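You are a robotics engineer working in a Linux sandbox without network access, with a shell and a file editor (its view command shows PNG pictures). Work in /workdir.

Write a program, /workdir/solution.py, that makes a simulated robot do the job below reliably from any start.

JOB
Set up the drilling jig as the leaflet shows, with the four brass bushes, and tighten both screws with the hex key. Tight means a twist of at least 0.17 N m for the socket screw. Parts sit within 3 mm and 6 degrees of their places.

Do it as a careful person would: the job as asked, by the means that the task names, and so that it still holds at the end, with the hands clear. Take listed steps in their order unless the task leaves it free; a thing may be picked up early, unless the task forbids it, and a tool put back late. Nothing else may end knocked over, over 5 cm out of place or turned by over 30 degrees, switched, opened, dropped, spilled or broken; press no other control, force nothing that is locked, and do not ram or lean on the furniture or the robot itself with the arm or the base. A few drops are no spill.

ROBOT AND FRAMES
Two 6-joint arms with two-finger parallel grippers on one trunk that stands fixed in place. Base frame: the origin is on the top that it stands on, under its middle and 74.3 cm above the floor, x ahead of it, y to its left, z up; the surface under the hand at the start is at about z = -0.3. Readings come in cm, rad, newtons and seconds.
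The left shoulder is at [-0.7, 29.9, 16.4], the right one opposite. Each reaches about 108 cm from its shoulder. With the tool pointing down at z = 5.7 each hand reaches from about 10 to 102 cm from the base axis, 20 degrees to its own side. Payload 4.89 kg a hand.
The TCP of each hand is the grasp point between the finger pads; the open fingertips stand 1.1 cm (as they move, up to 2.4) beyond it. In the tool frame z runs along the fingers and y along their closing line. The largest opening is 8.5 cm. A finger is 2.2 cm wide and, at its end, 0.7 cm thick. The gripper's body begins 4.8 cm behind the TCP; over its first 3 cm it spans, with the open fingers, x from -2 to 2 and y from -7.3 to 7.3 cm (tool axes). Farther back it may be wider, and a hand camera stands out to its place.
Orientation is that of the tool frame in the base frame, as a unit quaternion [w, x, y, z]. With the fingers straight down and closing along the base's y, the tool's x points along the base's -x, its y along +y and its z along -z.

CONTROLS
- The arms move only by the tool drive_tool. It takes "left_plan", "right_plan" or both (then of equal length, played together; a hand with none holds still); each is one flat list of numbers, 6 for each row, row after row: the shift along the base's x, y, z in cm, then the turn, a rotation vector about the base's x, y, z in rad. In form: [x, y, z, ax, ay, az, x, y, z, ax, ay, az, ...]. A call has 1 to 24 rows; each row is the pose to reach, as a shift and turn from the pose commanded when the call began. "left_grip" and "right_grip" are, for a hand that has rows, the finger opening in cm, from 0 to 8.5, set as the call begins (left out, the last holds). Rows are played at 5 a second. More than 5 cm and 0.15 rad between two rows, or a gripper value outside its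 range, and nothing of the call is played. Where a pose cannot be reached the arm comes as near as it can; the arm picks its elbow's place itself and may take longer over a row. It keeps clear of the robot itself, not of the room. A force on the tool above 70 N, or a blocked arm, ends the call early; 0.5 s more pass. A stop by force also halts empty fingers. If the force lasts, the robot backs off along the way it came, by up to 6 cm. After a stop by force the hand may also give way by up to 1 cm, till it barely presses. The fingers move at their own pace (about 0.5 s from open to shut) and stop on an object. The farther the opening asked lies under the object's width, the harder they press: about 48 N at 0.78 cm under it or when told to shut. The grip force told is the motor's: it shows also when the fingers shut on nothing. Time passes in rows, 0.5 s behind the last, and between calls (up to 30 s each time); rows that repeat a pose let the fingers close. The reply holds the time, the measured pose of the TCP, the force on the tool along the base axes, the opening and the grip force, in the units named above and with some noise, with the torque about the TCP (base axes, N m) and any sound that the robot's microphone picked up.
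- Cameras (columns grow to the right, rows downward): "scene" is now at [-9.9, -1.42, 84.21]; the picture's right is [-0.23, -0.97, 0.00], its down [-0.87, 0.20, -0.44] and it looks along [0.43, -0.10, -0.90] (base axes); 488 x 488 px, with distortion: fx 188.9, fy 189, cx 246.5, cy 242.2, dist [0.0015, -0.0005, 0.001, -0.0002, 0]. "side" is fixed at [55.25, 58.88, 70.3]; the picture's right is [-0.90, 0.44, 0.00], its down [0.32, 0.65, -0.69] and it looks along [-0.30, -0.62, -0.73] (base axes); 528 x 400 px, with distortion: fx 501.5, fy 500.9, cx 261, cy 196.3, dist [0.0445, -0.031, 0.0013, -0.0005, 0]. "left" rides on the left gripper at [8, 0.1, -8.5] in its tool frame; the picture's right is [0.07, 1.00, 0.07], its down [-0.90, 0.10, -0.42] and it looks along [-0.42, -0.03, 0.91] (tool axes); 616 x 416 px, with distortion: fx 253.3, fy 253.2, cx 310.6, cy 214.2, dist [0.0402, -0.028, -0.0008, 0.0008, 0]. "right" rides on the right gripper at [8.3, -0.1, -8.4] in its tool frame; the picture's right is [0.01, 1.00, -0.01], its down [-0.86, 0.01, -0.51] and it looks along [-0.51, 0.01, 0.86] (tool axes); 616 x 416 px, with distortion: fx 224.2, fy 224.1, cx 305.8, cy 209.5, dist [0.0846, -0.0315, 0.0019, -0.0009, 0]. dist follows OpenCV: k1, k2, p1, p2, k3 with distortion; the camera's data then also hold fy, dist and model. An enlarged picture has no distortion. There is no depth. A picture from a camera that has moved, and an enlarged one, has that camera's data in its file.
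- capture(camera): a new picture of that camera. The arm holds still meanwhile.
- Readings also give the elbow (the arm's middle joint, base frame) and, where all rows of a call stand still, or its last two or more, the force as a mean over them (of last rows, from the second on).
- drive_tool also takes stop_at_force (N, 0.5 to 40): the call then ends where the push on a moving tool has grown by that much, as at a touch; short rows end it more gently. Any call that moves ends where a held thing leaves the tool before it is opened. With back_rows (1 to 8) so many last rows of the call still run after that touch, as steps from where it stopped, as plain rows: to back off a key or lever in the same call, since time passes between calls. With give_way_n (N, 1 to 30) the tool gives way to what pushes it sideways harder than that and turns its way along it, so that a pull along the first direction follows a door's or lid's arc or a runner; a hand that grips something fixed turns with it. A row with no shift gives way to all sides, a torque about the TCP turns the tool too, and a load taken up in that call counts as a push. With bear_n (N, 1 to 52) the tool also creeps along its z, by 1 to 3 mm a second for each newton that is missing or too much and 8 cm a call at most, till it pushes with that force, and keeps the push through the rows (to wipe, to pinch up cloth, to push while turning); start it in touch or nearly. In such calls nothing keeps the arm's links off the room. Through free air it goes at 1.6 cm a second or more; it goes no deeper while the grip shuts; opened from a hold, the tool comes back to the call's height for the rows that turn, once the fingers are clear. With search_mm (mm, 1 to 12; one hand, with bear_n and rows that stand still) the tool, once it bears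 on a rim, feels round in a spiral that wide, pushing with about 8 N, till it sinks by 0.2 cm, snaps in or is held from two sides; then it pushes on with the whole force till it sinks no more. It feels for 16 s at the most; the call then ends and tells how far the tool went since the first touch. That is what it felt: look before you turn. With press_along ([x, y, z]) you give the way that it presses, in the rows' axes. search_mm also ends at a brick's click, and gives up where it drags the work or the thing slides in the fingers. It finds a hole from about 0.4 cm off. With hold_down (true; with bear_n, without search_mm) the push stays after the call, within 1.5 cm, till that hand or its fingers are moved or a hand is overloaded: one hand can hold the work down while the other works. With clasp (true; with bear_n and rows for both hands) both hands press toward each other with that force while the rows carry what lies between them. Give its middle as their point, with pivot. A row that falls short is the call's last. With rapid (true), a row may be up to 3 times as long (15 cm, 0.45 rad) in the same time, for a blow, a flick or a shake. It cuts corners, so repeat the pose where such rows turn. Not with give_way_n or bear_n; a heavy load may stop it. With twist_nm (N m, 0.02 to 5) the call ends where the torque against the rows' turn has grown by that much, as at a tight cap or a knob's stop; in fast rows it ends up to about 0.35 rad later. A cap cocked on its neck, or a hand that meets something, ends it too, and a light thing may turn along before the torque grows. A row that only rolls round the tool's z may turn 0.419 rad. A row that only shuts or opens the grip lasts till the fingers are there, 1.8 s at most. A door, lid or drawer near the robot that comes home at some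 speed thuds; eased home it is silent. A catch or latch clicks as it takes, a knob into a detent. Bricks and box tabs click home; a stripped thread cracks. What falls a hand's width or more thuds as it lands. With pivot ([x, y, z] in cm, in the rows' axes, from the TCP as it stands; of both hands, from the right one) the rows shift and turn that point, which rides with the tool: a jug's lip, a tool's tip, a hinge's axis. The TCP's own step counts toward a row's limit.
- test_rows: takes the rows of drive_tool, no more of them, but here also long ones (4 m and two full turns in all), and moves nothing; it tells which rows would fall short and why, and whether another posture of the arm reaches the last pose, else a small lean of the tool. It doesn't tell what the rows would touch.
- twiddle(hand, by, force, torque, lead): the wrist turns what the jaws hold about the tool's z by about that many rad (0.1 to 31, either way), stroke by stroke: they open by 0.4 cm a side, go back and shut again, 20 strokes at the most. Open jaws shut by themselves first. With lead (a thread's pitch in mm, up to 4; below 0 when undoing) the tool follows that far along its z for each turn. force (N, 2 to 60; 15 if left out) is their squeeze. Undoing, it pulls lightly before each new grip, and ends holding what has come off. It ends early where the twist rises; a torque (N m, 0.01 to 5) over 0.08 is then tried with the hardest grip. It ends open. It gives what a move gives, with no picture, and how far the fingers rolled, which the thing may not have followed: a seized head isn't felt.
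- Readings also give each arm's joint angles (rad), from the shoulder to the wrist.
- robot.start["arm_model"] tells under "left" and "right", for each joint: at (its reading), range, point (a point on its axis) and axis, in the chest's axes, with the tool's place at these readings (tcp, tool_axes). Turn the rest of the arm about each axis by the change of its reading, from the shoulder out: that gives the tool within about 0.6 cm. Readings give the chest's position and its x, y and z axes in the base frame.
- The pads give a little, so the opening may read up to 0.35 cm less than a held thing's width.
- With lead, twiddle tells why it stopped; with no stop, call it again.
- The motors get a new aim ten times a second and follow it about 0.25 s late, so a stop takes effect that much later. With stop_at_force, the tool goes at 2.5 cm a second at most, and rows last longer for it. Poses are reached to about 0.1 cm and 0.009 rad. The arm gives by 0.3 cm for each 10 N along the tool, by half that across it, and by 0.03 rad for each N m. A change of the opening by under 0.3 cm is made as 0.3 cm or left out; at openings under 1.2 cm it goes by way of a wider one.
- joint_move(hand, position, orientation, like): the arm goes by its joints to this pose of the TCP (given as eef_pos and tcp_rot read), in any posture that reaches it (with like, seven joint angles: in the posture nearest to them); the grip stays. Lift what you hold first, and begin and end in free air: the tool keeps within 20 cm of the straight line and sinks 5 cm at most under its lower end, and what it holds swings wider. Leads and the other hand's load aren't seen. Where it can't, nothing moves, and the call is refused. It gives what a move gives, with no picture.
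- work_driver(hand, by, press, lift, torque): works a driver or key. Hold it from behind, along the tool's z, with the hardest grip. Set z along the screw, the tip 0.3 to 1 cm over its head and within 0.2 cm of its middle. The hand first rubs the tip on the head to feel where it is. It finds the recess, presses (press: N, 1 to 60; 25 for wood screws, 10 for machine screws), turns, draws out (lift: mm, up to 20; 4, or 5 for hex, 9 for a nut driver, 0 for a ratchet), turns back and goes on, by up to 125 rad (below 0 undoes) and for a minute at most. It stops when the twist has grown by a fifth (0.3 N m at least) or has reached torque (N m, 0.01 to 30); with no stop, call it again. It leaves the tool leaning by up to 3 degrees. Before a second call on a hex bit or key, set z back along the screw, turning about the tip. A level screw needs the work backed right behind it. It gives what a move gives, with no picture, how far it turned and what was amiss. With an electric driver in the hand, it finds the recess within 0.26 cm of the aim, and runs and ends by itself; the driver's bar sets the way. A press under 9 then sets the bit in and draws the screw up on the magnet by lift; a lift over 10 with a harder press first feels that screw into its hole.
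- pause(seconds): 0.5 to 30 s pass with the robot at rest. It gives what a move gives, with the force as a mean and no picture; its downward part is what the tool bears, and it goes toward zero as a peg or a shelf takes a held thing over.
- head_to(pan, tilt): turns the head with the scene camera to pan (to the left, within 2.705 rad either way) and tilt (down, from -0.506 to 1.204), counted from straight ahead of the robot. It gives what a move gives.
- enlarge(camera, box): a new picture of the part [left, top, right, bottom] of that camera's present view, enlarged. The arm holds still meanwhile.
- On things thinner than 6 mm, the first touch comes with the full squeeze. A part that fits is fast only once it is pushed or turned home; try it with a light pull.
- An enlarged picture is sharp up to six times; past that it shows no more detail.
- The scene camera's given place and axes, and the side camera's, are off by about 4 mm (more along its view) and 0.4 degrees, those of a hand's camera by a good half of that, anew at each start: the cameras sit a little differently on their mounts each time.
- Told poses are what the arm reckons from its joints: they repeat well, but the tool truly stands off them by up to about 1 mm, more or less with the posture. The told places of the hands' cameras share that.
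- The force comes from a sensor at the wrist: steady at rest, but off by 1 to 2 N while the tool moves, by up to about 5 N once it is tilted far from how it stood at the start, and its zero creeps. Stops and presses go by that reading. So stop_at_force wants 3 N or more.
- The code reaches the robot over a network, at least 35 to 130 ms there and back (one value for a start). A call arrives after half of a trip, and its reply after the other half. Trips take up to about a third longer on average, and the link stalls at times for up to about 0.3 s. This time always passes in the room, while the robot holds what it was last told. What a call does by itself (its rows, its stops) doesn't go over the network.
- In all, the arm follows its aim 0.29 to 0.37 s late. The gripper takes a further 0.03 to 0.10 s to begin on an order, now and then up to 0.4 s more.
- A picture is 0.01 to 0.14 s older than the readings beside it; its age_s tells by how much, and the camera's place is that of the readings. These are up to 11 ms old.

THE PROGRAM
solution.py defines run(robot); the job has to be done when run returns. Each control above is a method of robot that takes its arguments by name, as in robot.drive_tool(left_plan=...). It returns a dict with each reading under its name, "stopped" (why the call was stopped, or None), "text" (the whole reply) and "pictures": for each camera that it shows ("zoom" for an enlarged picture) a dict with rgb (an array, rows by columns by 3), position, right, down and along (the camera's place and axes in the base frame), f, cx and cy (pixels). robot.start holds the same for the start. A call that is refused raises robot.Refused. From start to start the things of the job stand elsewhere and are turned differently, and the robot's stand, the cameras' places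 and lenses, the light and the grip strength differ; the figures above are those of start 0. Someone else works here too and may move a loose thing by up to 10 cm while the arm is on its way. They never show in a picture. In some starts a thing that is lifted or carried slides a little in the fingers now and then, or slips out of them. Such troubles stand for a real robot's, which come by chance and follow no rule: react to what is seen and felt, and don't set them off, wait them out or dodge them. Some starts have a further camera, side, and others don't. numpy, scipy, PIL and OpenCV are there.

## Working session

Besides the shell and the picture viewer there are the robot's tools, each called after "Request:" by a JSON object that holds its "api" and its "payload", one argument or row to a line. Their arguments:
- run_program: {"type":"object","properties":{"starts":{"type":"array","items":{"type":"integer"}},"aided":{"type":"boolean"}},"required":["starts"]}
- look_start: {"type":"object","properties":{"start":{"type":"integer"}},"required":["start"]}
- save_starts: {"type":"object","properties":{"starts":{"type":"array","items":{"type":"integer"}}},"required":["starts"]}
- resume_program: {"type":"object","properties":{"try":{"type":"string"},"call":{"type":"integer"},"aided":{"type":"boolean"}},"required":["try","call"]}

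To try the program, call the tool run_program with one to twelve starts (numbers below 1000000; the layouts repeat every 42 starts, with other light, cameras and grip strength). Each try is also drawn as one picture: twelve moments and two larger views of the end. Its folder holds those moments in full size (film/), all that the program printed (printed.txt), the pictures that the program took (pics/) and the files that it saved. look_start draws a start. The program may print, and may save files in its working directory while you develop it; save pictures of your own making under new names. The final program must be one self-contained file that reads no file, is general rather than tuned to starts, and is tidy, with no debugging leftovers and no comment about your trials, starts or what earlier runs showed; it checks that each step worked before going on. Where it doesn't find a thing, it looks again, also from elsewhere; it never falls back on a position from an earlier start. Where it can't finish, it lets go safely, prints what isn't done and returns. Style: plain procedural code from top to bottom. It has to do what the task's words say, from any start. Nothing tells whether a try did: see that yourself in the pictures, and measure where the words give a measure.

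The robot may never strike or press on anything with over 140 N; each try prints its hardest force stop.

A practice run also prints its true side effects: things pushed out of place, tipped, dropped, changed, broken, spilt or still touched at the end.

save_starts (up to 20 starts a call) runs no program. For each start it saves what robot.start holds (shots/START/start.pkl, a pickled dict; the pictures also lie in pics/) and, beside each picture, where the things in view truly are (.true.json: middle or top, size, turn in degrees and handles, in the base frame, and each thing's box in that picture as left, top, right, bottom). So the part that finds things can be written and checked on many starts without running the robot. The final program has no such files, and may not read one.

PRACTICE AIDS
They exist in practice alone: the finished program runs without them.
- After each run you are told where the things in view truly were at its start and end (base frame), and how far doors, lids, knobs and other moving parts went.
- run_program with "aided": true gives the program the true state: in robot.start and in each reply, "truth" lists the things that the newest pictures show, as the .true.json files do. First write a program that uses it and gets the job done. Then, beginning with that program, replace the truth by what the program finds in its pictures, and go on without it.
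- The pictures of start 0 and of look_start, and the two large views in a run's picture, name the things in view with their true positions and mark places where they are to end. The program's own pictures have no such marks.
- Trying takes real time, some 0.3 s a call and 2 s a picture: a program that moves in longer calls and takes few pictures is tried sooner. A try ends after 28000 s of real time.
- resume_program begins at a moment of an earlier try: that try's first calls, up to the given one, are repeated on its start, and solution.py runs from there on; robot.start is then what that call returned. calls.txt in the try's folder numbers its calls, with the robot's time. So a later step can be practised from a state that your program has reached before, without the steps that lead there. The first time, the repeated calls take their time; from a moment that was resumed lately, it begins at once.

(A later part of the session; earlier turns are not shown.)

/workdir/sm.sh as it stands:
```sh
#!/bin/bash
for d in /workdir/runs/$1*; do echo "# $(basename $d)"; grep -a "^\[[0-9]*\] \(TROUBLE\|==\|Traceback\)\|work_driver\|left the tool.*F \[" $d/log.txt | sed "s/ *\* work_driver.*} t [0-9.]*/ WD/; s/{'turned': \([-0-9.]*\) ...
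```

Request:
{"api": "run_program", "payload": {
  "starts": [1,2,3,4],
  "aided": true
}}

```text
start 1: the program ran to its end; ended at 1870 s after 1018 calls; force stops 0; side effects: none; picture: runs/031_start1/film.png
truly, at the start (base frame, cm): jig fence middle [13.5, 24.7, 0.1], turned 143.0 degrees; side stop middle [28.2, 21.1, 0.2], turned 18.0 degrees; bush plate middle [48.9, 36.3, 0.0], turned -1.0 degrees; brass bush middle [12.4, -15.5, 3.4], turned -160.0 degrees; brass bush middle [14.8, -18.5, 3.4], turned 14.0 degrees; brass bush middle [17.2, -21.5, 3.4], turned -75.0 degrees; brass bush middle [19.6, -24.5, 3.4], turned -145.0 degrees; socket screw middle [22.7, 12.0, -0.1], turned 26.0 degrees; socket screw middle [20.9, -36.0, -0.1], turned -108.0 degrees; leaflet middle [55.3, -0.5, 12.4], turned -107.0 degrees; hex key middle [22.8, -10.8, 5.2], turned -51.0 degrees
truly, at the end (base frame, cm): jig fence middle [35.1, 3.1, 1.9], turned -95.0 degrees; side stop middle [28.6, 11.4, 2.0], turned -95.0 degrees; bush plate middle [34.0, 3.2, 3.1], turned -95.0 degrees; brass bush middle [12.4, -15.5, 3.4], turned -160.0 degrees; brass bush middle [14.8, -18.5, 3.4], turned 14.0 degrees; brass bush middle [17.2, -21.5, 3.4], turned -75.0 degrees; brass bush middle [19.6, -24.5, 3.4], turned -145.0 degrees; socket screw middle [35.3, 5.2, 2.4], turned 175.0 degrees; socket screw middle [34.9, 1.0, 2.7], turned -78.0 degrees
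Not done: tightening, key back in its holder, bushes (the screw does not come tight).

start 2: the program ran to its end; ended at 398 s after 276 calls; force stops 0; side effects: none; picture: runs/031_start2/film.png
truly, at the start (base frame, cm): jig fence middle [34.3, -18.4, 0.4], turned -96.0 degrees; side stop middle [18.2, -29.1, 0.5], turned -150.0 degrees; bush plate middle [19.7, -7.7, 0.3], turned 16.0 degrees; brass bush middle [13.3, -65.1, 4.0], turned 1.0 degrees; brass bush middle [13.0, -69.3, 4.0], turned -48.0 degrees; brass bush middle [12.7, -73.6, 4.0], turned 49.0 degrees; brass bush middle [12.4, -77.8, 4.0], turned -102.0 degrees; socket screw middle [21.7, -40.0, 0.2], turned -147.0 degrees; socket screw middle [44.8, -56.8, 0.2], turned 109.0 degrees; hex key middle [25.3, -69.2, 6.0], turned -94.0 degrees; black bush middle [18.3, -69.7, 4.0], turned -94.0 degrees; bush holder middle [18.7, -71.9, 1.8], turned -94.0 degrees; black bush middle [18.6, -65.5, 4.0], turned -94.0 degrees; cabinet leg middle [32.3, 14.0, 5.0], turned -88.0 degrees; cabinet leg middle [23.8, 13.7, 5.0], turned -88.0 degrees; cabinet leg middle [32.0, 22.5, 5.0], turned -88.0 degrees
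truly, at the end (base frame, cm): jig fence middle [34.7, -47.7, 2.3], turned 92.0 degrees; side stop middle [26.4, -39.5, 2.4], turned 92.0 degrees; bush plate middle [33.4, -47.7, 3.7], turned -88.0 degrees; brass bush middle [13.3, -65.1, 4.0], turned 1.0 degrees; brass bush middle [13.0, -69.3, 4.0], turned -48.0 degrees; brass bush middle [12.7, -73.6, 4.0], turned 49.0 degrees; brass bush middle [12.4, -77.8, 4.0], turned -102.0 degrees; socket screw middle [21.7, -40.0, 0.2], turned -147.0 degrees; socket screw middle [34.6, -45.3, 3.4], turned 49.0 degrees
Not done: screws, tightening, key back in its holder, bushes (no hand can look at the screw).

start 3: the program ran to its end; ended at 2423 s after 1252 calls; force stops 0; side effects: none; picture: runs/031_start3/film.png
truly, at the start (base frame, cm): jig fence middle [23.4, 36.3, 0.4], turned 22.0 degrees; side stop middle [52.9, 35.7, 0.5], turned 129.0 degrees; bush plate middle [13.7, 19.8, 0.3], turned 95.0 degrees; brass bush middle [30.1, -15.2, 3.7], turned -19.0 degrees; brass bush middle [29.6, -19.1, 3.7], turned 76.0 degrees; brass bush middle [29.0, -23.1, 3.7], turned 25.0 degrees; brass bush middle [28.4, -27.0, 3.7], turned -132.0 degrees; socket screw middle [46.0, 3.1, 0.2], turned 155.0 degrees; socket screw middle [21.4, -7.3, 0.2], turned 17.0 degrees; hex key middle [41.1, -19.8, 5.7], turned -98.0 degrees; black bush middle [34.5, -19.8, 3.7], turned -98.0 degrees; black bush middle [35.1, -15.9, 3.7], turned -98.0 degrees; bush holder middle [34.7, -21.9, 1.7], turned -98.0 degrees; leaflet middle [59.8, 7.6, 12.9], turned -85.0 degrees
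truly, at the end (base frame, cm): jig fence middle [36.7, 9.0, 2.2], turned 94.0 degrees; side stop middle [28.6, 16.4, 2.3], turned -86.0 degrees; bush plate middle [35.5, 9.0, 3.5], turned -86.0 degrees; brass bush middle [30.2, -15.2, 3.7], turned -19.0 degrees; brass bush middle [29.6, -19.1, 3.7], turned 76.0 degrees; brass bush middle [29.0, -23.1, 3.7], turned 25.0 degrees; brass bush middle [28.4, -27.0, 3.7], turned -132.0 degrees; socket screw middle [36.8, 6.8, 2.8], turned 75.0 degrees; socket screw middle [36.5, 11.2, 2.8], turned -41.0 degrees
Not done: tightening, key back in its holder, bushes (the key is not seen in its place).

start 4: the program ran to its end; ended at 1331 s after 692 calls; force stops 3, the hardest at 89 N; side effects: none; picture: runs/031_start4/film.png
truly, at the start (base frame, cm): jig fence middle [22.1, 45.3, 0.6], turned -97.0 degrees; side stop middle [30.5, 44.0, 0.6], turned 140.0 degrees; bush plate middle [36.1, 21.7, 0.5], turned 152.0 degrees; brass bush middle [20.8, -21.0, 3.7], turned 18.0 degrees; brass bush middle [20.6, -24.7, 3.7], turned -100.0 degrees; brass bush middle [20.4, -28.5, 3.7], turned -178.0 degrees; brass bush middle [20.1, -32.3, 3.7], turned 180.0 degrees; socket screw middle [12.5, -20.0, 0.4], turned -179.0 degrees; socket screw middle [28.7, -14.8, 0.4], turned -67.0 degrees; leaflet middle [48.9, -7.6, 12.3], turned -101.0 degrees; hex key middle [31.5, -24.5, 5.5], turned -93.0 degrees; black bush middle [25.5, -21.3, 3.7], turned -93.0 degrees; black bush middle [25.3, -25.0, 3.7], turned -93.0 degrees; bush holder middle [25.6, -26.9, 1.8], turned -93.0 degrees
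truly, at the end (base frame, cm): jig fence middle [29.7, -1.0, 2.2], turned -93.0 degrees; side stop middle [23.0, 6.8, 2.3], turned -93.0 degrees; bush plate middle [28.6, -1.0, 3.5], turned -93.0 degrees; brass bush middle [20.8, -21.2, 3.7], turned 18.0 degrees; brass bush middle [20.6, -25.0, 3.7], turned -100.0 degrees; brass bush middle [20.4, -28.7, 3.7], turned -178.0 degrees; brass bush middle [20.1, -32.5, 3.7], turned 180.0 degrees; socket screw middle [29.6, -3.1, 2.8], turned 127.0 degrees; socket screw middle [29.8, 1.0, 2.8], turned 5.0 degrees
Not done: tightening, key back in its holder, bushes (the key lies askew in the fingers).
```

```bash
cd /workdir; ./sm.sh 031
```

```text
# 031_start1
15: get_bearings;49: fence;93: ! the fingers missed the fence;131: stop;164: plate;195: screw;200: ! there is no way to grasp the screw;267: screw;297: tighten;326: WD 7.697;340: WD TIGHT 3.543;354: WD TIGHT 0.035;370: WD TIGHT 0.0;386: WD TIGHT 0.035;402: WD TIGHT 0.035;404: ! the screw does not come tight;447: ! the key lies askew in the fingers;488: ! the key lies askew in the fingers;530: WD TIGHT 0.052;546: WD TIGHT 0.035;562: WD TIGHT 0.314;574: WD TIGHT 0.035;588: WD TIGHT 0.297;600: WD TIGHT 0.803;602: ! the screw does not come tight;643: WD TIGHT 0.052;659: WD TIGHT 0.052;675: WD TIGHT 0.0;691: WD TIGHT 0.052;707: WD TIGHT 0.0;722: ! the key lies askew in the fingers;764: WD TIGHT 0.035;780: WD TIGHT 0.035;796: WD TIGHT 0.052;812: WD TIGHT 0.052;828: WD TIGHT 0.035;843: ! the key lies askew in the fingers;884: ! the key lies askew in the fingers;926: WD TIGHT 0.035;942: WD TIGHT 0.035;954: WD TIGHT 0.0;966: WD TIGHT 0.855;978: WD TIGHT 0.0;992: WD TIGHT 0.052;994: ! the screw does not come tight;994: free_hand;1012: ! the key is not seen in its place;1014: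 park;

# 031_start2
20: get_bearings;56: fence;87: stop;148: plate;179: screw;255: screw;264: ! no hand can look at the screw;265: ! no hand can look at the screw;266: ! no hand can look at the screw;267: ! no hand can look at the screw;268: ! no hand can look at the screw;269: ! no hand can look at the screw;270: ! no hand can look at the screw;271: ! no hand can look at the screw;271: free_hand;272: park;

# 031_start3
15: get_bearings;45: fence;110: stop;152: plate;183: screw;221: screw;275: tighten;297: ! the key lies askew in the fingers;343: ! the key does not go in;386: ! the key does not go in;455: ! the key lies askew in the fingers;499: WD 8.273;511: WD TIGHT 6.248;514: tighten;526: WD 3.351;538: WD NOREC 0.0;556: WD NOREC 0.367;572: WD 5.812;584: WD NOREC 0.0;600: WD 5.812;602: ! the screw does not come tight;649: WD 10.367;661: WD TIGHT 0.314;677: WD TIGHT 0.052;693: WD TIGHT 0.052;709: WD TIGHT 0.052;725: WD TIGHT 0.052;727: ! the screw does not come tight;772: WD TIGHT 0.0;786: WD TIGHT 0.0;800: WD TIGHT 0.0;812: WD TIGHT 0.0;824: WD TIGHT 0.0;836: WD TIGHT 0.0;838: ! the screw does not come tight;881: WD NOREC 0.0;897: WD TIGHT 0.035;911: WD TIGHT 0.035;924: ! the key lies askew in the fingers;966: WD TIGHT 0.0;982: WD TIGHT 0.052;998: WD TIGHT 0.052;1014: WD TIGHT 0.0;1030: WD TIGHT 0.052;1046: WD TIGHT 0.052;1048: ! the screw does not come tight;1098: ! the key lies askew in the fingers;1157: WD TIGHT 0.052;1171: WD TIGHT 0.0;1185: WD TIGHT 0.052;1199: WD TIGHT 0.052;1213: WD TIGHT 0

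# 031_start4
15: get_bearings;45: fence;125: stop;154: plate;185: screw;225: screw;255: tighten;280: WD 6.999;298: WD NOREC 0.0;310: WD TIGHT 4.206;312: ! the key did not come out of the screw;316: ! the force on the tool passed its limit at 89 N (the;362: WD NOREC {'stops so far': '1, the hardest at 89 N', 't;378: WD TIGHT {'stops so far': '1, the hardest at 89 N', 't;381: tighten;393: WD {'stops so far': '1, the hardest at 89 N', 'turned;409: WD NOREC {'stops so far': '1, the hardest at 89 N', 't;422: ! the key lies askew in the fingers;441: ! the key is not seen in its place;479: ! the key lies askew in the fingers;525: ! the key does not go in;594: WD TIGHT {'stops so far': '1, the hardest at 89 N', 't;610: WD TIGHT {'stops so far': '1, the hardest at 89 N', 't;612: ! the key did not come out of the screw;616: ! the force on the tool passed its limit at 88 N (the;620: ! the force on the tool passed its limit at 83 N (the;669: ! the key lies askew in the fingers;669: free_hand;688: park;
```

```bash
cd /workdir && ls && wc -l src/*.py dev.py && cat src/a_geometry.py src/b_shapes.py
```

```text
build.sh
dev.py
ds.py
ed.py
exp
floor.py
kt.py
lg.sh
lib.py
mos.py
pics
runs
shots
sm.sh
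solution.py
src
start0
survey.py
survey2.py
t.py
t2.py
t3.py
t4.py
topmaps.py
  101 src/a_geometry.py
  119 src/b_shapes.py
  199 src/c_vision.py
  178 src/d_arm.py
  162 src/e_finding.py
  105 src/f_moving.py
  212 src/g_looking.py
  157 src/h_grasps.py
  184 src/i_handling.py
  170 src/z_run.py
   78 dev.py
 1665 total
"""Sets up the drilling jig: fence, side stop, bush plate, two screws (tightened), four brass bushes.

Lengths are in cm and angles in rad; poses are 4 x 4 matrices in the base frame. Things are found by
matching the edges of small solid models to the pictures, and the same models keep the arms clear.
"""
import contextlib
import functools
import itertools
from collections import namedtuple
from types import SimpleNamespace

import cv2
import numpy as np
from numpy.linalg import inv, norm
from scipy.sparse.csgraph import dijkstra
from scipy.spatial.transform import Rotation

X, Y, UP = np.eye(3)
HANDS = ("left", "right")


# ---------------------------------------------------------------- poses and solids

def pose(position=(0, 0, 0), turn=(0, 0, 0)):
    T = np.eye(4)
    T[:3, :3] = cv2.Rodrigues(np.array(turn, float))[0]
    T[:3, 3] = position
    return T


def spin(angle):
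    return pose(turn=angle * UP)


def raised(T, height):
    return pose(height * UP) @ T


def apply(T, points):
    return np.asarray(points, float) @ T[:3, :3].T + T[:3, 3]


def unit(v):
    return v / np.maximum(norm(v, axis=-1, keepdims=True), 1e-9)


def step_between(A, B):
    """The shift and the rotation vector, in base axes, that take pose A to pose B."""
    return np.r_[B[:3, 3] - A[:3, 3], Rotation.from_matrix(B[:3, :3] @ A[:3, :3].T).as_rotvec()]


def stepped(A, step):
    B = pose(turn=step[3:]) @ A
    B[:3, 3] = A[:3, 3] + step[:3]
    return B


# A box, or a cylinder along its z, grown on all sides by pad.
Solid = namedtuple("Solid", "T half round pad")


def box(centre, size, turn=(0, 0, 0), rounding=0.0):
    return Solid(pose(centre, turn), np.array(size) / 2 - rounding, False, rounding)


def peg(x, y, low, high, width):
    return Solid(pose((x, y, (low + high) / 2)), np.array([width, width, high - low]) / 2, True, 0.0)


def capsule(a, b, radius):
    a, b = np.array(a, float), np.array(b, float)
    along = unit(b - a)
    T = pose((a + b) / 2, unit(np.cross(UP, along)) * np.arccos(np.clip(along[2], -1, 1)))
    return Solid(T, norm(b - a) / 2 * UP, True, radius)


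def distance(solid, points):
    p = np.abs((points - solid.T[:3, 3]) @ solid.T[:3, :3])
    x, y, z = p[..., 0], p[..., 1], p[..., 2] - solid.half[2]
    x, y = (np.hypot(x, y) - solid.half[0], -99.0) if solid.round else (x - solid.half[0], y - solid.half[1])
    outside = np.sqrt(np.maximum(x, 0) ** 2 + np.maximum(y, 0) ** 2 + np.maximum(z, 0) ** 2)
    return outside + np.minimum(np.maximum(np.maximum(x, y), z), 0) - solid.pad


def hidden(points, eye, solids, grow=0.0):
    """Tells for each point whether a solid stands between it and the eye."""
    out = np.zeros(len(points), bool)
    for solid in solids:
        half = solid.half + solid.pad * (np.array([1, 1, 0.6]) if solid.round else 0.6) + grow
        e = (eye - solid.T[:3, 3]) @ solid.T[:3, :3]
        d = (points - eye) @ solid.T[:3, :3] + 1e-9
        first, second = (-half - e) / d, (half - e) / d
        enter, leave = np.minimum(first, second).max(1), np.maximum(first, second).min(1)
        if solid.round:
            a, b = (d[:, :2] ** 2).sum(1), d[:, :2] @ e[:2]
            root = np.sqrt(np.maximum(b * b - a * (e[:2] @ e[:2] - half[0] ** 2), 0))
            enter, leave = np.maximum(enter, (-b - root) / a), np.minimum(leave, (root - b) / a)
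        out |= np.maximum(enter, 0) < np.minimum(leave, 1)
    return out


# ---------------------------------------------------------------- the things, at their nominal size

# holes: (x, y, z, width) of each rim. turns: how often the look repeats in one turn about the thing's z.
# step: the grain of a search for it. bulk: further solids that are in the way but are not looked for.
Shape = namedtuple("Shape", "solids holes turns step bulk", defaults=[[]])

# Where a thing belongs: its place in the frame of the support, and how far it slides down to get there.
Seat = namedtuple("Seat", "support place depth")

PIN_X, SCREW_X, PIN_Y, JIG_TOP = 6.6, 2.2, 4.22, 0.9
STOP_X, STOP_Y = -8.0, -3.27
PLATE_PIN_Y = 1.2
PLATE_SEATS = [(x, -1.7) for x in (-2.95, 2.95, -5.65, 5.65)]
HOLDER_SEATS = [(x, y) for y in (-5.5, -0.5) for x in (-6, -2, 2, 6)]
KEY_SEAT = (-3.0, 6.0)
ROW = [(-PIN_X, 0.87), (-SCREW_X, 0.91), (SCREW_X, 0.91), (PIN_X, 0.87)]
SHAPES = {
    "jig": Shape([box((0, 0, 0), (22, 13.4, 2 * JIG_TOP))]
                 + [peg(x, PIN_Y, JIG_TOP, JIG_TOP + 3.0, 0.8) for x in (-PIN_X, PIN_X)]
                 + [peg(STOP_X, STOP_Y + y, JIG_TOP, JIG_TOP + 1.4, 0.6) for y in (-1.5, 1.5)],
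                 [(x, PIN_Y, JIG_TOP, 0.92) for x in (-SCREW_X, SCREW_X)], 1, 0.4, [box((0, 0, -0.45), (25.6, 2.4, 0.9))]),
    "fence": Shape([box((0, 0, 0), (20, 3.2, 1.4))], [(x, 0, z, d) for x, d in ROW for z in (-0.7, 0.7)], 2, 0.3),
    "stop": Shape([box((0, 0, 0), (2.2, 5.6, 1.6))], [(0, y, z, 0.73) for y in (-1.5, 1.5) for z in (-0.8, 0.8)], 2, 0.25),
    "plate": Shape([box((0, 0, 0), (15.6, 5.6, 1.2))],
                   [(x, PLATE_PIN_Y, 0.6, d) for x, d in ROW] + [(x, y, 0.6, 1.08) for x, y in PLATE_SEATS], 1, 0.3),
    "screw": Shape([peg(0, 0, 1.3, 2.0, 1.29), peg(0, 0, -1.95, 1.3, 0.78)], [(0, 0, -2.1, 0.52), (0, 0, 2.1, 0.72), (0, 0, 2.1, 1.14)], 1, 0.15),
    "bush": Shape([peg(0, 0, -0.05, 1.03, 1.6), peg(0, 0, -1.05, -0.05, 1.0)], [(0, 0, 1.15, 1.4), (0, 0, 1.15, 0.5), (0, 0, -1.15, 0.4)], 1, 0.15),
    "key": Shape([box((0, 0, 4.5), (7.2, 1.98, 2.2), rounding=0.45), peg(0, 0, 2.2, 3.6, 1.2), peg(0, 0, -5.6, 2.2, 0.62)], [], 2, 0.25),
    "holder": Shape([box((0, 0, 0), (16, 16, 4))], [(x, y, 2, 1.0) for x, y in HOLDER_SEATS] + [(*KEY_SEAT, 2, 0.87)], 1, 0.4),
    "leaflet": Shape([box((0, -2.8, 12.6), (40, 0.1, 28.3), (-0.47, 0, 0))], [], 1, 0.8,
                     [box((0, -2.8, 12.6), (41.6, 1.2, 30), (-0.47, 0, 0)), box((0, 6, 9), (41.6, 7, 18)), box((0, 0, 0), (41, 19, 0.2))]),
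}
SHAPES["other bush"] = SHAPES["bush"]

# For a kind of thing and a kind of support: the places, and their depth.
SEATS = {
    ("fence", "jig"): ([(0, PIN_Y, JIG_TOP + 0.7)], 3.0),
    ("stop", "jig"): ([(STOP_X, STOP_Y, JIG_TOP + 0.8)], 1.4),
    ("plate", "jig"): ([(0, PIN_Y - PLATE_PIN_Y, JIG_TOP + 2.0)], 1.6),
    ("screw", "plate"): ([(x, PLATE_PIN_Y, -0.3) for x in (-SCREW_X, SCREW_X)], 3.0),
    ("bush", "plate"): ([(x, y, 0.65) for x, y in PLATE_SEATS], 1.1),
    ("bush", "holder"): ([(x, y, 2.05) for x, y in HOLDER_SEATS], 1.1),
    ("key", "holder"): ([(*KEY_SEAT, 4.0)], 3.6),
    ("key", "plate"): ([(x, PLATE_PIN_Y, 6.9) for x in (-SCREW_X, SCREW_X)], 0.6),
}


def new_thing(kind, T, scale):
    return SimpleNamespace(identity=object(), kind=kind, T=T, scale=scale, seat=None)


def solids_of(thing):
    out = []
    for solid in SHAPES[thing.kind].solids + SHAPES[thing.kind].bulk:
        T = solid.T.copy()
        T[:3, 3] *= thing.scale
        out.append(solid._replace(T=thing.T @ T, half=solid.half * thing.scale, pad=solid.pad * thing.scale))
    return out


def solids_around(world, *spare):
    return [solid for thing in world.things if thing not in spare for solid in solids_of(thing)]


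def seats_on(support, kind):
    places, depth = SEATS.get((kind, support.kind), ([], 0))
    return [Seat(support, place, depth) for place in places]


def occupant(world, seat):
    return next((thing for thing in world.things if thing.seat == seat), None)


def seat_pose(seat):
    return seat.support.T @ pose(seat.support.scale * np.array(seat.place))


def outline(thing, eye, spacing):
    """Points and directions, in the thing's own frame at nominal size, along the edges that the eye sees."""
    shape = SHAPES[thing.kind]
    eye = apply(inv(thing.T), eye) / thing.scale
    points, directions = [], []

    def edge(a, b):
        count = int(np.clip(norm(b - a) / spacing, 2, 40))
        points.append(np.linspace(a, b, count + 2)[1:-1])
        directions.append(np.tile(unit(b - a), (count, 1)))

    def rim(centre, radius):
        a = np.linspace(0, 2 * np.pi, int(np.clip(2 * np.pi * radius / spacing, 12, 32)), endpoint=False)
        ring = np.c_[np.cos(a), np.sin(a), 0 * a]
        points.append(centre + radius * ring)
        directions.append(np.cross(UP, ring))

    for solid in shape.solids:
        centre, half = solid.T[:3, 3], solid.half
        if solid.round:
            rim(centre - half * UP, half[0])
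            rim(centre + half * UP, half[0])
            to_eye = (eye - centre) * [1, 1, 0]
            sine = min(half[0] / max(norm(to_eye), 1e-6), 1)
            for side in (-1, 1):
                out = half[0] * (sine * unit(to_eye) + side * np.sqrt(1 - sine ** 2) * np.cross(UP, unit(to_eye)))
                edge(centre + out - half * UP, centre + out + half * UP)
        else:
            for axis, a, b in itertools.product(range(3), (-1, 1), (-1, 1)):
                corners = np.roll([[-1, a, b], [1, a, b]], axis, 1)
                grazed = unit(np.cross(np.eye(3)[axis], apply(inv(solid.T), eye) - corners[0] * (half + 0.7 * solid.pad)))
                grazed *= np.sign(grazed @ corners[0])
                if not solid.pad or (grazed * corners[0]).min() > -1e-6:
                    edge(*apply(solid.T, corners * half + solid.pad * grazed))
    for *centre, width in shape.holes:
        rim(np.array(centre), width / 2)
    points, directions = np.vstack(points), np.vstack(directions)
    keep = ~hidden(points, eye, shape.solids, -0.004)
    keep &= norm(np.cross(directions, unit(points - eye)), axis=1) > 0.3
    return points[keep], directions[keep]
```

```bash
cd /workdir && cat src/c_vision.py
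```

```text
# ---------------------------------------------------------------- pictures

def camera_pose(picture):
    T = pose(picture["position"])
    T[:3, :3] = Rotation.from_matrix(np.c_[picture["right"], picture["down"], picture["along"]]).as_matrix()
    return T


def new_view(picture, correction=np.eye(4), screens=()):
    """A picture with its camera's pose, its colour gradients and the parts of the robot that may hide things."""
    T = camera_pose(picture) @ correction
    tone = cv2.GaussianBlur(np.log(picture["rgb"].astype("f4") + 40), (0, 0), 0.9)
    slopes = [cv2.Sobel(tone, -1, *order, scale=1 / 8) for order in ((1, 0), (0, 1))]
    grain = float(np.median(norm(slopes[0], axis=2)))
    return SimpleNamespace(lens=picture, rgb=picture["rgb"], tone=tone, slopes=slopes, faint=0.004 + 2 * grain,
                           T=T, eye=T[:3, 3], screens=list(screens))


def project(lens, T, points):
    p = (np.asarray(points, float) - T[:3, 3]) @ T[:3, :3]
    depth = np.maximum(p[..., 2], 1e-3)
    x, y = p[..., 0] / depth, p[..., 1] / depth
    k1, k2, p1, p2, _ = lens.get("dist", np.zeros(5))
    r = np.minimum(x * x + y * y, 3)
    gain = 1 + k1 * r + k2 * r * r
    u = lens["cx"] + lens["f"] * (x * gain + 2 * p1 * x * y + p2 * (r + 2 * x * x))
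    v = lens["cy"] + lens.get("fy", lens["f"]) * (y * gain + p1 * (r + 2 * y * y) + 2 * p2 * x * y)
    return np.clip(np.stack([u, v], -1), -1e4, 1e4)


def sample(image, pixels):
    flat = pixels.reshape(-1, pixels.shape[-2], 2).astype("f4")
    return cv2.remap(image, flat, None, cv2.INTER_LINEAR, borderMode=cv2.BORDER_REPLICATE).reshape(pixels.shape[:-1] + image.shape[2:])


def in_frame(lens, pixels):
    return np.all((pixels > 3) & (pixels < np.array(lens["rgb"].shape[1::-1]) - 4), -1)


def in_sight(view, points, screens=(), grow=0.0):
    return in_frame(view.lens, project(view.lens, view.T, points)) & ~hidden(points, view.eye, view.screens + list(screens), grow)


def pixel_size(view, point):
    return max((point - view.eye) @ view.T[:3, 2], 5) / view.lens["f"]


def nearest_edges(view, pixels, normals, reach):
    """For each pixel, how far along its normal the likeliest edge lies, and how clear it is (0 to 1)."""
    offsets = np.arange(-np.ceil(reach) - 1, np.ceil(reach) + 1.1, 0.5)
    along = pixels[:, None] + offsets[:, None] * normals[:, None]
    gx, gy = (sample(slope, along) for slope in view.slopes)
    nx, ny = normals[:, 0, None, None], normals[:, 1, None, None]
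    across, askew = norm(gx * nx + gy * ny, axis=2), norm(gx * ny - gy * nx, axis=2)
    middle, before, after = across[:, 2:-2], across[:, :-4], across[:, 4:]
    peak = (middle >= across[:, 1:-3]) & (middle >= across[:, 3:-1]) & (middle > view.faint) & (middle > 1.3 * askew[:, 2:-2])
    strength = peak * middle / (middle + 2 * view.faint)
    best = np.arange(len(pixels)), np.argmax(strength * np.exp(-0.7 * (offsets[2:-2] / reach) ** 2), 1)
    bend = np.maximum(2 * middle[best] - before[best] - after[best], 1e-6)
    return offsets[2:-2][best[1]] + np.clip((after[best] - before[best]) / (2 * bend), -0.5, 0.5), strength[best]


def fit(thing, views, play, screens=(), frame=None, reach=0.35, size_play=0.0, mount_play=0.0):
    """Moves a model till its edges lie on those of the pictures.

    play: the expected error of the pose, as three shifts and three turns in frame (default: base axes at
    the thing). The result also tells the share of its edges that were found, and, with mount_play, the
    correction for the camera's mount.
    """
    frame = pose(thing.T[:3, 3]) if frame is None else frame
    local = inv(frame) @ thing.T
    spread = np.r_[play, size_play, mount_play * np.array([0.25, 0.25, 0.4, 0.005, 0.005, 0.005])]
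    free = np.flatnonzero(spread)
    x = np.zeros(13)

    def state(x):
        d = x * spread
        return frame @ pose(d[:3], d[3:6]) @ local, thing.scale * (1 + d[6]), pose(d[7:10], d[10:])

    def pixels(x, view, points):
        T, scale, mount = state(x)
        return project(view.lens, view.T @ mount, apply(T, points * scale))

    found = new_thing(thing.kind, thing.T, thing.scale)
    found.match, found.seen, found.mount = 0.0, 0.0, np.eye(4)
    for share in (1, 1, 0.6, 0.35, 0.2, 0.1, 0.1):
        slopes, errors, weights, widths, total = [], [], [], [], 0
        for view in views:
            size = pixel_size(view, found.T[:3, 3])
            points, directions = outline(found, view.eye, max(3 * size, 0.08))
            total += len(points)
            keep = in_sight(view, apply(found.T, points * found.scale), screens)
            if keep.sum() < 8:
                continue
            points, directions = points[keep], directions[keep]
            at = pixels(x, view, points)
            normals = unit(pixels(x, view, points + 0.01 * directions) - at)[:, ::-1] * [1, -1]
            width = max(share * reach / size, 2.5)
            offsets, strength = nearest_edges(view, at, normals, width)
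            slopes.append(np.stack([((pixels(x + 0.01 * np.eye(13)[k], view, points) - at) * normals).sum(1) * 100 for k in free], 1))
            errors.append(offsets)
            weights.append(strength)
            widths.append(np.full(len(at), width))
        if not slopes:
            return found
        J, error, weight, width = np.vstack(slopes), *map(np.concatenate, (errors, weights, widths))
        change = np.zeros(len(free))
        for softness in (1, 0.5, 0.3, 0.3):
            w = weight / (1 + ((error - J @ change) / (softness * width)) ** 2) ** 2 / width
            change = np.linalg.solve(J.T @ (w[:, None] * J) + np.eye(len(free)), J.T @ (w * error) - x[free])
        x[free] += change
        found.T, found.scale, found.mount = state(x)
    found.match = float(np.mean((weight > 0) & (np.abs(error - J @ change) < 1.3)))
    found.seen = len(error) / total
    return found


def grid_over(centre, half, step):
    xs, ys = (np.arange(c - h, c + h, step) for c, h in zip(centre, half))
    return np.stack(np.meshgrid(xs, ys, 0.0, indexing="ij"), -1)[:, :, 0]


def likely_places(model, view, centre, half, screens, count, yaws):
    """Slides and turns a model that rests at the origin over part of the table; gives the poses that fit best."""
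    step = SHAPES[model.kind].step
    points, directions = outline(model, 500 * UP, 2.5 * step)
    points, directions = apply(model.T, points * model.scale), directions @ model.T[:3, :3].T
    border = int(norm(points[:, :2], axis=1).max() / step) + 2
    grid = grid_over(centre, np.add(half, border * step), step)
    blur = max(0.4 * step / pixel_size(view, centre), 0.3)
    gx, gy = (cv2.GaussianBlur(slope, (0, 0), blur) * np.hypot(1, blur) for slope in view.slopes)
    field = np.dstack([(gy * gy - gx * gx).sum(2), -2 * (gx * gy).sum(2)]).astype("f4")

    @functools.cache
    def level(height):
        coarse = grid[2::5, 2::5] + height * UP
        visible = in_sight(view, coarse.reshape(-1, 3), screens, 0.3).reshape(coarse.shape[:2])
        pixels = project(view.lens, view.T, grid + height * UP)
        rays = ((pixels - [view.lens["cx"], view.lens["cy"]]) @ [1, 1j] / view.lens["f"]).astype("c8")
        edges = sample(field, pixels).view("c8")[..., 0] + 1e-9
        size = np.sqrt(np.abs(edges))
        return rays, edges / size ** 2, size / (size + 2 * view.faint), cv2.resize(visible.astype("u1"), grid.shape[1::-1]) > 0

    @functools.cache
    def agreement(height, direction):
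        rays, edges, strength, visible = level(height)
        dx, dy, dz = (np.array(direction) @ view.T[:3, :3]).tolist()
        expected = (complex(dx, dy) - dz * rays) ** 2 + 1e-9
        cosine = np.maximum((edges * expected.conj()).real / np.abs(expected), 0)
        found = strength * cosine ** 2
        return np.where(visible, 0.3 * found + 0.7 * cv2.dilate(found, None), 0.15)

    places = []
    rows, columns = np.array(grid.shape[:2]) - 2 * border
    heights = np.round(points[:, 2] / (2 * step)) * 2 * step
    for yaw in yaws:
        score = np.zeros((rows, columns), "f4")
        cells = np.round(apply(spin(yaw), points) / step).astype(int) + border
        for (i, j, _), height, direction in zip(cells, heights, np.round(apply(spin(yaw), directions) * 3.4)):
            score += agreement(height, max(tuple(direction), tuple(-direction)))[i:i + rows, j:j + columns]
        for _ in range(count // 2):
            _, best, _, (j, i) = cv2.minMaxLoc(score)
            places.append((best, yaw, grid[i + border, j + border]))
            cv2.circle(score, (j, i), 8, 0, -1)
    chosen = []
    for _, yaw, place in sorted(places, key=lambda p: -p[0]):
        if all(norm(place - p) > 8 * step or np.cos(yaw - a) < 0.8 for a, p in chosen) and len(chosen) < count:
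            chosen.append((yaw, place))
    return [pose(place, yaw * UP) @ model.T for yaw, place in chosen]


def likely_blobs(model, view, centre, half, screens, count, yaws):
    """Like likely_places, for a screw, whose edges are faint: it has to differ from a plain surface all round it.

    Gives pairs of score and pose.
    """
    step, height = SHAPES[model.kind].step, model.T[2, 3] * UP
    grid, patch = grid_over(centre, np.add(half, 3.6), step) + height, grid_over((0, 0), (3.6, 3.6), step) + height
    tone = cv2.GaussianBlur(view.tone, (0, 0), max(0.4 * step / pixel_size(view, centre), 0.3))
    tone = sample(tone - 0.85 * tone.mean(2, keepdims=True), project(view.lens, view.T, grid))
    tone = np.clip(128 + 200 * (tone - np.median(tone, (0, 1))), 0, 255)
    odd = ((tone - cv2.medianBlur(np.round(tone).astype("u1"), 25)) ** 2).sum(2)
    odd = np.where(in_sight(view, grid.reshape(-1, 3), screens, 0.5).reshape(odd.shape), odd / (odd + 250), 0.3)
    scores = []
    for yaw in yaws:
        points = apply(spin(-yaw), patch)
        gap = np.min([distance(solid, points) for solid in solids_of(model)], 0)
        ring = (gap > 0.35) & (gap < 1.2)
        inside, ends = gap < 0, ring & (norm(np.cross(points - height, model.T[:3, 2]), axis=2) < 0.6)
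        scores.append(cv2.filter2D(odd, -1, inside / inside.sum() - ring / ring.sum() - ends / max(ends.sum(), 1)))
    score, turn = np.max(scores, 0)[22:-22, 22:-22].copy(), np.argmax(scores, 0)
    places = []
    for _ in range(count):
        _, best, _, (j, i) = cv2.minMaxLoc(score)
        places.append((best, pose(grid[i + 22, j + 22] - height, yaws[turn[i + 22, j + 22]] * UP) @ model.T))
        cv2.circle(score, (j, i), 18, -1, -1)
    return places
```

```bash
cd /workdir && cat src/d_arm.py src/f_moving.py
```

```text
# ---------------------------------------------------------------- the arms

SHOULDER = np.array([6.0, -42.0, 16.4])
MIRROR = {"right": np.array([1, 1, 1]), "left": np.array([1, -1, 1])}
UPPER_ARM, FOREARM, WRIST_OFFSET, WRIST_LINK, TOOL_LENGTH = 42.5, 39.2, 13.4, 10.0, 24.2
JOINT_LOW = np.array([-2.9, -1.55, 0.25, -1.08, 0.35, -2.98])
JOINT_HIGH = np.array([2.9, 1.85, 2.75, 4.68, 2.65, 2.98])
JOINT_LEVERS = np.array([60, 60, 50, 30, 25, 12])
PARKED = np.array([1.57, 0.04, 0.33, 1.9, 2.5, 0.0])
UPRIGHT = np.array([0, 0, 0.37, 0.37, np.pi / 2, 0])
MAST = [peg(0, 0, -2, 8, 9.5), box((-2, 0, 8.5), (17, 5.5, 3)), capsule((0, 0, 10), (-13, 0, 78), 2.2)]
FEET = [peg(6, y, *part) for y in (-42, 42) for part in ((-2, 4, 15.5), (4, 23, 13))]
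BASE_PLATES = [box((6, y, -0.5), (20, 20, 1)) for y in (-42, 42)]
HEAD = capsule((-13, -4, 84), (-13, 4, 84), 9)
BODY_GAP = 3.5
LINK_RADII = np.array([6, 5, 5.5, 3.8, 4, 4, 4, 4])
LINK_BALLS = np.array([3, 10, 3, 12, 4, 4, 3, 3])


def arm_links(hand, q):
    """The tool's poses and the ends of the links, for rows of joint angles."""
    q = np.atleast_2d(q).T[:, :, None]
    out = np.cos(q[0]) * X + np.sin(q[0]) * Y
    side = np.cross(UP, out)
    pitch = q[1] + q[2] - q[3]
    upper, fore, link, normal = (np.sin(a) * out + np.cos(a) * UP for a in (q[1], q[1] + q[2], pitch + np.pi / 2, pitch))
    z = side * np.cos(q[4]) - normal * np.sin(q[4])
    x = -link * np.cos(q[5]) - np.cross(z, link) * np.sin(q[5])
    elbow = SHOULDER + 0.7 * side + UPPER_ARM * upper
    first = elbow + FOREARM * fore
    second = first + (WRIST_OFFSET - 0.7) * side
    wrist = second + WRIST_LINK * link
    ends = [(SHOULDER + 3.8 * side, SHOULDER + 15.8 * side), (SHOULDER + 13.8 * side, SHOULDER + 13.8 * side + 40 * upper),
            (elbow + 2 * side, elbow + 14 * side), (elbow, first), (first - 2 * side, second),
            (second - link, wrist + link), (wrist - 2 * z, wrist + 6 * z), (wrist + 8 * z, wrist + 15 * z)]
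    x, z, tcp = (v * MIRROR[hand] for v in (x, z, wrist + TOOL_LENGTH * z))
    T = np.tile(np.eye(4), (len(tcp), 1, 1))
    T[:, :3] = np.stack([x, np.cross(z, x), z, tcp], 2)
    return T, np.array(ends).transpose(2, 0, 1, 3) * MIRROR[hand]


def joints_for(hand, T):
    """Joint angles for tool poses; not a number where a pose is out of reach."""
    T = np.reshape(T, (-1, 4, 4))
    x, z, tcp = (T[:, :3, k] * MIRROR[hand] for k in (0, 2, 3))
    wrist = tcp - TOOL_LENGTH * z - SHOULDER
    with np.errstate(invalid="ignore"):
        radial = np.sqrt(wrist[:, 0] ** 2 + wrist[:, 1] ** 2 - WRIST_OFFSET ** 2)
        swing = np.arctan2(wrist[:, 1], wrist[:, 0]) - np.arctan2(WRIST_OFFSET, radial)
        out = np.outer(np.cos(swing), X) + np.outer(np.sin(swing), Y)
        pitch = np.arctan2(-(z * out).sum(1), -z[:, 2])
        link = np.cos(pitch)[:, None] * out - np.outer(np.sin(pitch), UP)
        r, h = radial - WRIST_LINK * np.cos(pitch), wrist[:, 2] + WRIST_LINK * np.sin(pitch)
        bend = np.arccos((r * r + h * h - UPPER_ARM ** 2 - FOREARM ** 2) / (2 * UPPER_ARM * FOREARM))
        lean = np.arctan2(r, h) - np.arctan2(FOREARM * np.sin(bend), UPPER_ARM + FOREARM * np.cos(bend))
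        q = np.stack([swing, lean, bend, (lean + bend - pitch + 1.3) % (2 * np.pi) - 1.3, np.arccos((z * np.cross(UP, out)).sum(1)),
                      np.arctan2(-(x * np.cross(z, link)).sum(1), -(x * link).sum(1))], 1)
    q[~(np.all((q > JOINT_LOW) & (q < JOINT_HIGH), 1) & (radial > 8))] = np.nan
    return q


def fingertip(opening):
    """How far the fingertips stand beyond the TCP."""
    return np.sqrt(5.75 ** 2 - (opening / 2 - 0.55) ** 2) - 3.3


def hand_balls(opening):
    """The gripper and its camera as rows of centre and radius in the tool frame."""
    tip, half = fingertip(opening), opening / 2
    finger = [(x, half + 0.72, tip - 0.75 - z, 0.72) for x in (-0.42, 0.42) for z in (0, 0.8, 1.6, 2.4)]
    finger += [(x, half + y, tip - 0.1, 0.1) for x in (-1.02, 1.02) for y in (0.1, 0.7)]
    finger += [(0, half + 1.3, tip - 4.6, 1.6), (0, half / 2 + 2.6, tip - 7, 2.5), (0, half / 4 + 4.6, -8, 2.5)]
    finger = np.array(finger)
    return np.vstack([finger, finger * [1, -1, 1, 1], [(0, 0, -7.5, 3), (5.5, 0, -11.5, 2), (8.7, 0, -9.5, 2.8)]])


def thing_balls(thing):
    balls = []
    for solid in solids_of(thing):
        half = solid.half + solid.pad
        radius = half[0] if solid.round else half.min()
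        spans = [np.linspace(-h, h, int(1.6 + 1.6 * h / radius)) for h in np.maximum(half - radius, 0)]
        balls += [(*apply(solid.T, p), radius) for p in itertools.product(*spans)]
    return np.array(balls)


def arm_solids(hand, q):
    T, ends = arm_links(hand, q)
    hand = box((2.5, 0, -5), (16, 15, 15))
    return [capsule(a, b, r) for (a, b), r in zip(ends[0], LINK_RADII)] + [hand._replace(T=T[0] @ hand.T)]


def finger_solids(arm):
    tip, half = fingertip(arm.opening), arm.opening / 2
    parts = [part for side in (-1, 1) for part in (box((0, side * (half + 0.75), tip - 2), (2.3, 1.6, 4.1)),
                                                   box((0, side * (half + 1.5), tip - 7), (3.4, 3.6, 6.4)))]
    return [part._replace(T=arm.T @ part.T) for part in parts + [box((0, 0, -9), (4, 15, 8.4))]]


def gaps_to(solids, centres, radii):
    """For rows of balls, the distance of each from the nearest solid (6 at the most)."""
    gaps = np.full(centres.shape[:2], 6.0)
    middle = centres.mean(0)
    spread = norm(centres - middle, axis=2).max(0) + radii + 6
    for solid in solids:
        near = distance(solid, middle) < spread
        if near.any():
            gaps[:, near] = np.minimum(gaps[:, near], distance(solid, centres[:, near]) - radii[near])
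    return gaps


def clearance(world, arm, q, balls, spare=(), close_work=False):
    """For each row of joint angles, how far the arm and the balls that ride on its tool keep off everything.

    The other arm is taken as parked. In close work a small gap at the fingertips counts as a large one.
    """
    result = np.full(len(q), -9.0)
    valid = ~np.isnan(q[:, 0])
    if not valid.any():
        return result
    T, ends = arm_links(arm.hand, q[valid])
    links = np.concatenate([np.linspace(ends[:, k, 0], ends[:, k, 1], n, axis=1) for k, n in enumerate(LINK_BALLS)], 1)
    centres = np.concatenate([links, balls[:, :3] @ T[:, :3, :3].transpose(0, 2, 1) + T[:, None, :3, 3]], 1)
    radii = np.r_[np.repeat(LINK_RADII, LINK_BALLS), balls[:, 3]]
    link = np.repeat(np.arange(9), [*LINK_BALLS, len(balls)])
    outer, large = link >= 3, radii > 1.2
    weight = np.where(close_work & ~large, 6, 1)
    parked = arm_solids(HANDS[arm.hand == "left"], PARKED)
    gaps = [gaps_to(world.room + solids_around(world, arm.held, *spare), centres, radii) * weight,
            (centres[:, :, 2] - radii - world.floor) * weight ** 2,
            3 * (gaps_to(FEET, centres[:, outer], radii[outer]) - BODY_GAP),
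            3 * (gaps_to(MAST + [HEAD] + parked, centres, radii) - BODY_GAP)]
    for near, far, gap in ((link <= 1, large & (link >= 5), 4), (link == 3, large & (link >= 7), 2.5)):
        apart = norm(centres[:, near, None] - centres[:, None, far], axis=3) - radii[near, None] - radii[far]
        gaps.append(3 * (apart.min(1) - gap))
    result[valid] = np.hstack(gaps).min(1)
    return result


def route(world, arm, goal, balls):
    """Joint waypoints from where the arm is to the goal, clear of everything; None if there are none."""
    ends = np.array([arm.q, goal])
    poses = arm_links(arm.hand, ends)[0]
    needed = np.minimum(clearance(world, arm, ends, balls) - 0.2, 2.5)

    def is_clear(a, b):
        q = np.linspace(a, b, int(norm((b - a) * JOINT_LEVERS) / 1.5) + 2)
        from_ends = norm((q[:, None] - ends) * JOINT_LEVERS, axis=2)
        same_posture = np.abs(joints_for(arm.hand, arm_links(arm.hand, q[1:])[0]) - q[1:]).max() < 0.01
        return same_posture and np.all(clearance(world, arm, q, balls) > np.minimum((needed + 0.05 * from_ends).min(1), 2.5))

    if is_clear(*ends):
        return ends
    above = joints_for(arm.hand, [raised(T, h) for T in poses for h in (6, 14, 26, 40)])
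    share = world.random.random((400, 1))
    between = np.nanmean([ends[0], above[3]], 0) * share + np.nanmean([goal, above[7]], 0) * (1 - share)
    upright = [(swing, *UPRIGHT[1:]) for swing in (*ends[:, 0], 0, 0.8)]
    extra = np.vstack([above, upright, *arm.trail[-12:], np.clip(between + world.random.normal(0, 0.4, (400, 6)), JOINT_LOW + 0.05, JOINT_HIGH - 0.05)])
    nodes = np.vstack([ends, extra[clearance(world, arm, extra, balls) > min(needed.min() + 1, 2.5)][:80]])
    cost = norm((nodes[:, None] - nodes) * JOINT_LEVERS, axis=2) ** 1.2 + 40
    checked = set()
    for _ in range(400):
        length, following = dijkstra(cost, indices=1, return_predecessors=True)
        if np.isinf(length[0]):
            break
        path = [0]
        while path[-1] != 1:
            a, b = path[-1], following[path[-1]]
            if (a, b) not in checked and not is_clear(nodes[a], nodes[b]):
                cost[a, b] = cost[b, a] = np.inf
                break
            checked.add((a, b))
            path.append(b)
        else:
            return nodes[path]
    return None


# ---------------------------------------------------------------- moving

class Trouble(Exception):
    """A step did not go as expected; looking again and repeating it may help."""


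def read(world, reply):
    for arm in world.arms:
        w, *xyz = reply[arm.hand + "_tcp_rot"]
        arm.T = pose(reply[arm.hand + "_eef_pos"], Rotation.from_quat([*xyz, w]).as_rotvec())
        arm.q = np.delete(reply[arm.hand + "_joint angles"], 2)
        arm.opening = min(reply[arm.hand + "_opening"], 8.5)
        arm.force = np.array(reply[arm.hand + "_contact_force"])
        if arm.held:
            arm.held.T = arm.T @ arm.grip
    return reply


def plan_for(arm, poses):
    return {arm.hand + "_plan": np.concatenate([step_between(arm.aim, T) for T in poses]).tolist()}


def drive(world, arm, poses, **options):
    """Plays poses as rows. Rows count from the pose last commanded, so that is kept track of as the arm's aim."""
    reply = read(world, world.robot.drive_tool(**plan_for(arm, poses), **options))
    miss = step_between(poses[-1], arm.T)
    arrived = not reply["stopped"] and "bear_n" not in options and norm(miss) < 0.15
    arm.aim = stepped(poses[-1], miss / 4) if arrived else arm.T
    return reply


def straight(A, B, stride=2.0):
    step = step_between(A, B)
    count = min(int(max(norm(step[:3]) / stride, norm(step[3:]) / 0.1)) + 1, 23)
    return [stepped(A, step * k / count) for k in range(1, count + 1)]


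def follow(world, arm, poses):
    for first in range(0, len(poses), 23):
        part = poses[first:first + 23]
        verdict = world.robot.test_rows(**plan_for(arm, part))["text"]
        if "fall short" in verdict:
            raise Trouble(verdict)
        reply = drive(world, arm, part + part[-1:])
        if reply["stopped"] or norm(step_between(arm.T, part[-1])) > 1:
            raise Trouble(reply["stopped"] or "the arm fell short")


def shift_to(world, arm, T):
    follow(world, arm, straight(arm.T, T))


def feel_to(world, arm, T, force=8, stride=0.5):
    """Goes straight to a pose but stops at a touch; tells whether it got there."""
    return not drive(world, arm, straight(arm.T, T, stride), stop_at_force=force)["stopped"]


def set_fingers(world, arm, opening):
    drive(world, arm, [arm.aim] * 3, **{arm.hand + "_grip": float(np.clip(opening, 0, 8.5))})


def joint_rows(hand, waypoints, pace=1.0):
    rows = []
    for a, b in zip(waypoints, waypoints[1:]):
        T = arm_links(hand, np.linspace(a, b, 31))[0]
        steps = np.array([step_between(A, B) for A, B in zip(T, T[1:])])
        count = int(30 / pace * max(norm(steps[:, :3], axis=1).max() / 4, norm(steps[:, 3:], axis=1).max() / 0.125)) + 1
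        rows += list(arm_links(hand, np.linspace(a, b, count + 1)[1:])[0])
    return rows


def load_balls(thing, grip):
    return thing_balls(new_thing(thing.kind, grip, thing.scale))


def tool_balls(arm):
    return np.vstack([hand_balls(arm.opening)] + ([load_balls(arm.held, arm.grip)] if arm.held else []))


def travel(world, arm, q):
    """Takes an arm to a posture by a clear way, slowly if it carries something."""
    for _ in range(0 if np.isnan(q).any() else 4):
        waypoints = route(world, arm, q, tool_balls(arm))
        if waypoints is not None:
            arm.trail += list(waypoints[1:])
            return follow(world, arm, joint_rows(arm.hand, waypoints, 0.55 if arm.held else 1))
    raise Trouble("no clear way for the arm")


def fold_up(world, arm):
    """Takes an arm up over its own foot, before anything is known about the room."""
    upright = np.r_[arm.q[0], UPRIGHT[1:5], arm.q[5]]
    inward = np.r_[max(arm.q[0], 0.2), upright[1:5], 0]
    folded = np.r_[max(arm.q[0], 0.7), PARKED[1:]]
    lifted = raised(arm.T, 8)
    follow(world, arm, straight(arm.T, lifted, 4) + straight(lifted, arm_links(arm.hand, upright)[0][0], 4)
           + joint_rows(arm.hand, [upright, inward, folded, PARKED]))


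def park(world, *arms):
    for arm in arms:
        if np.abs(arm.q - PARKED).max() > 0.1:
            travel(world, arm, PARKED)
```

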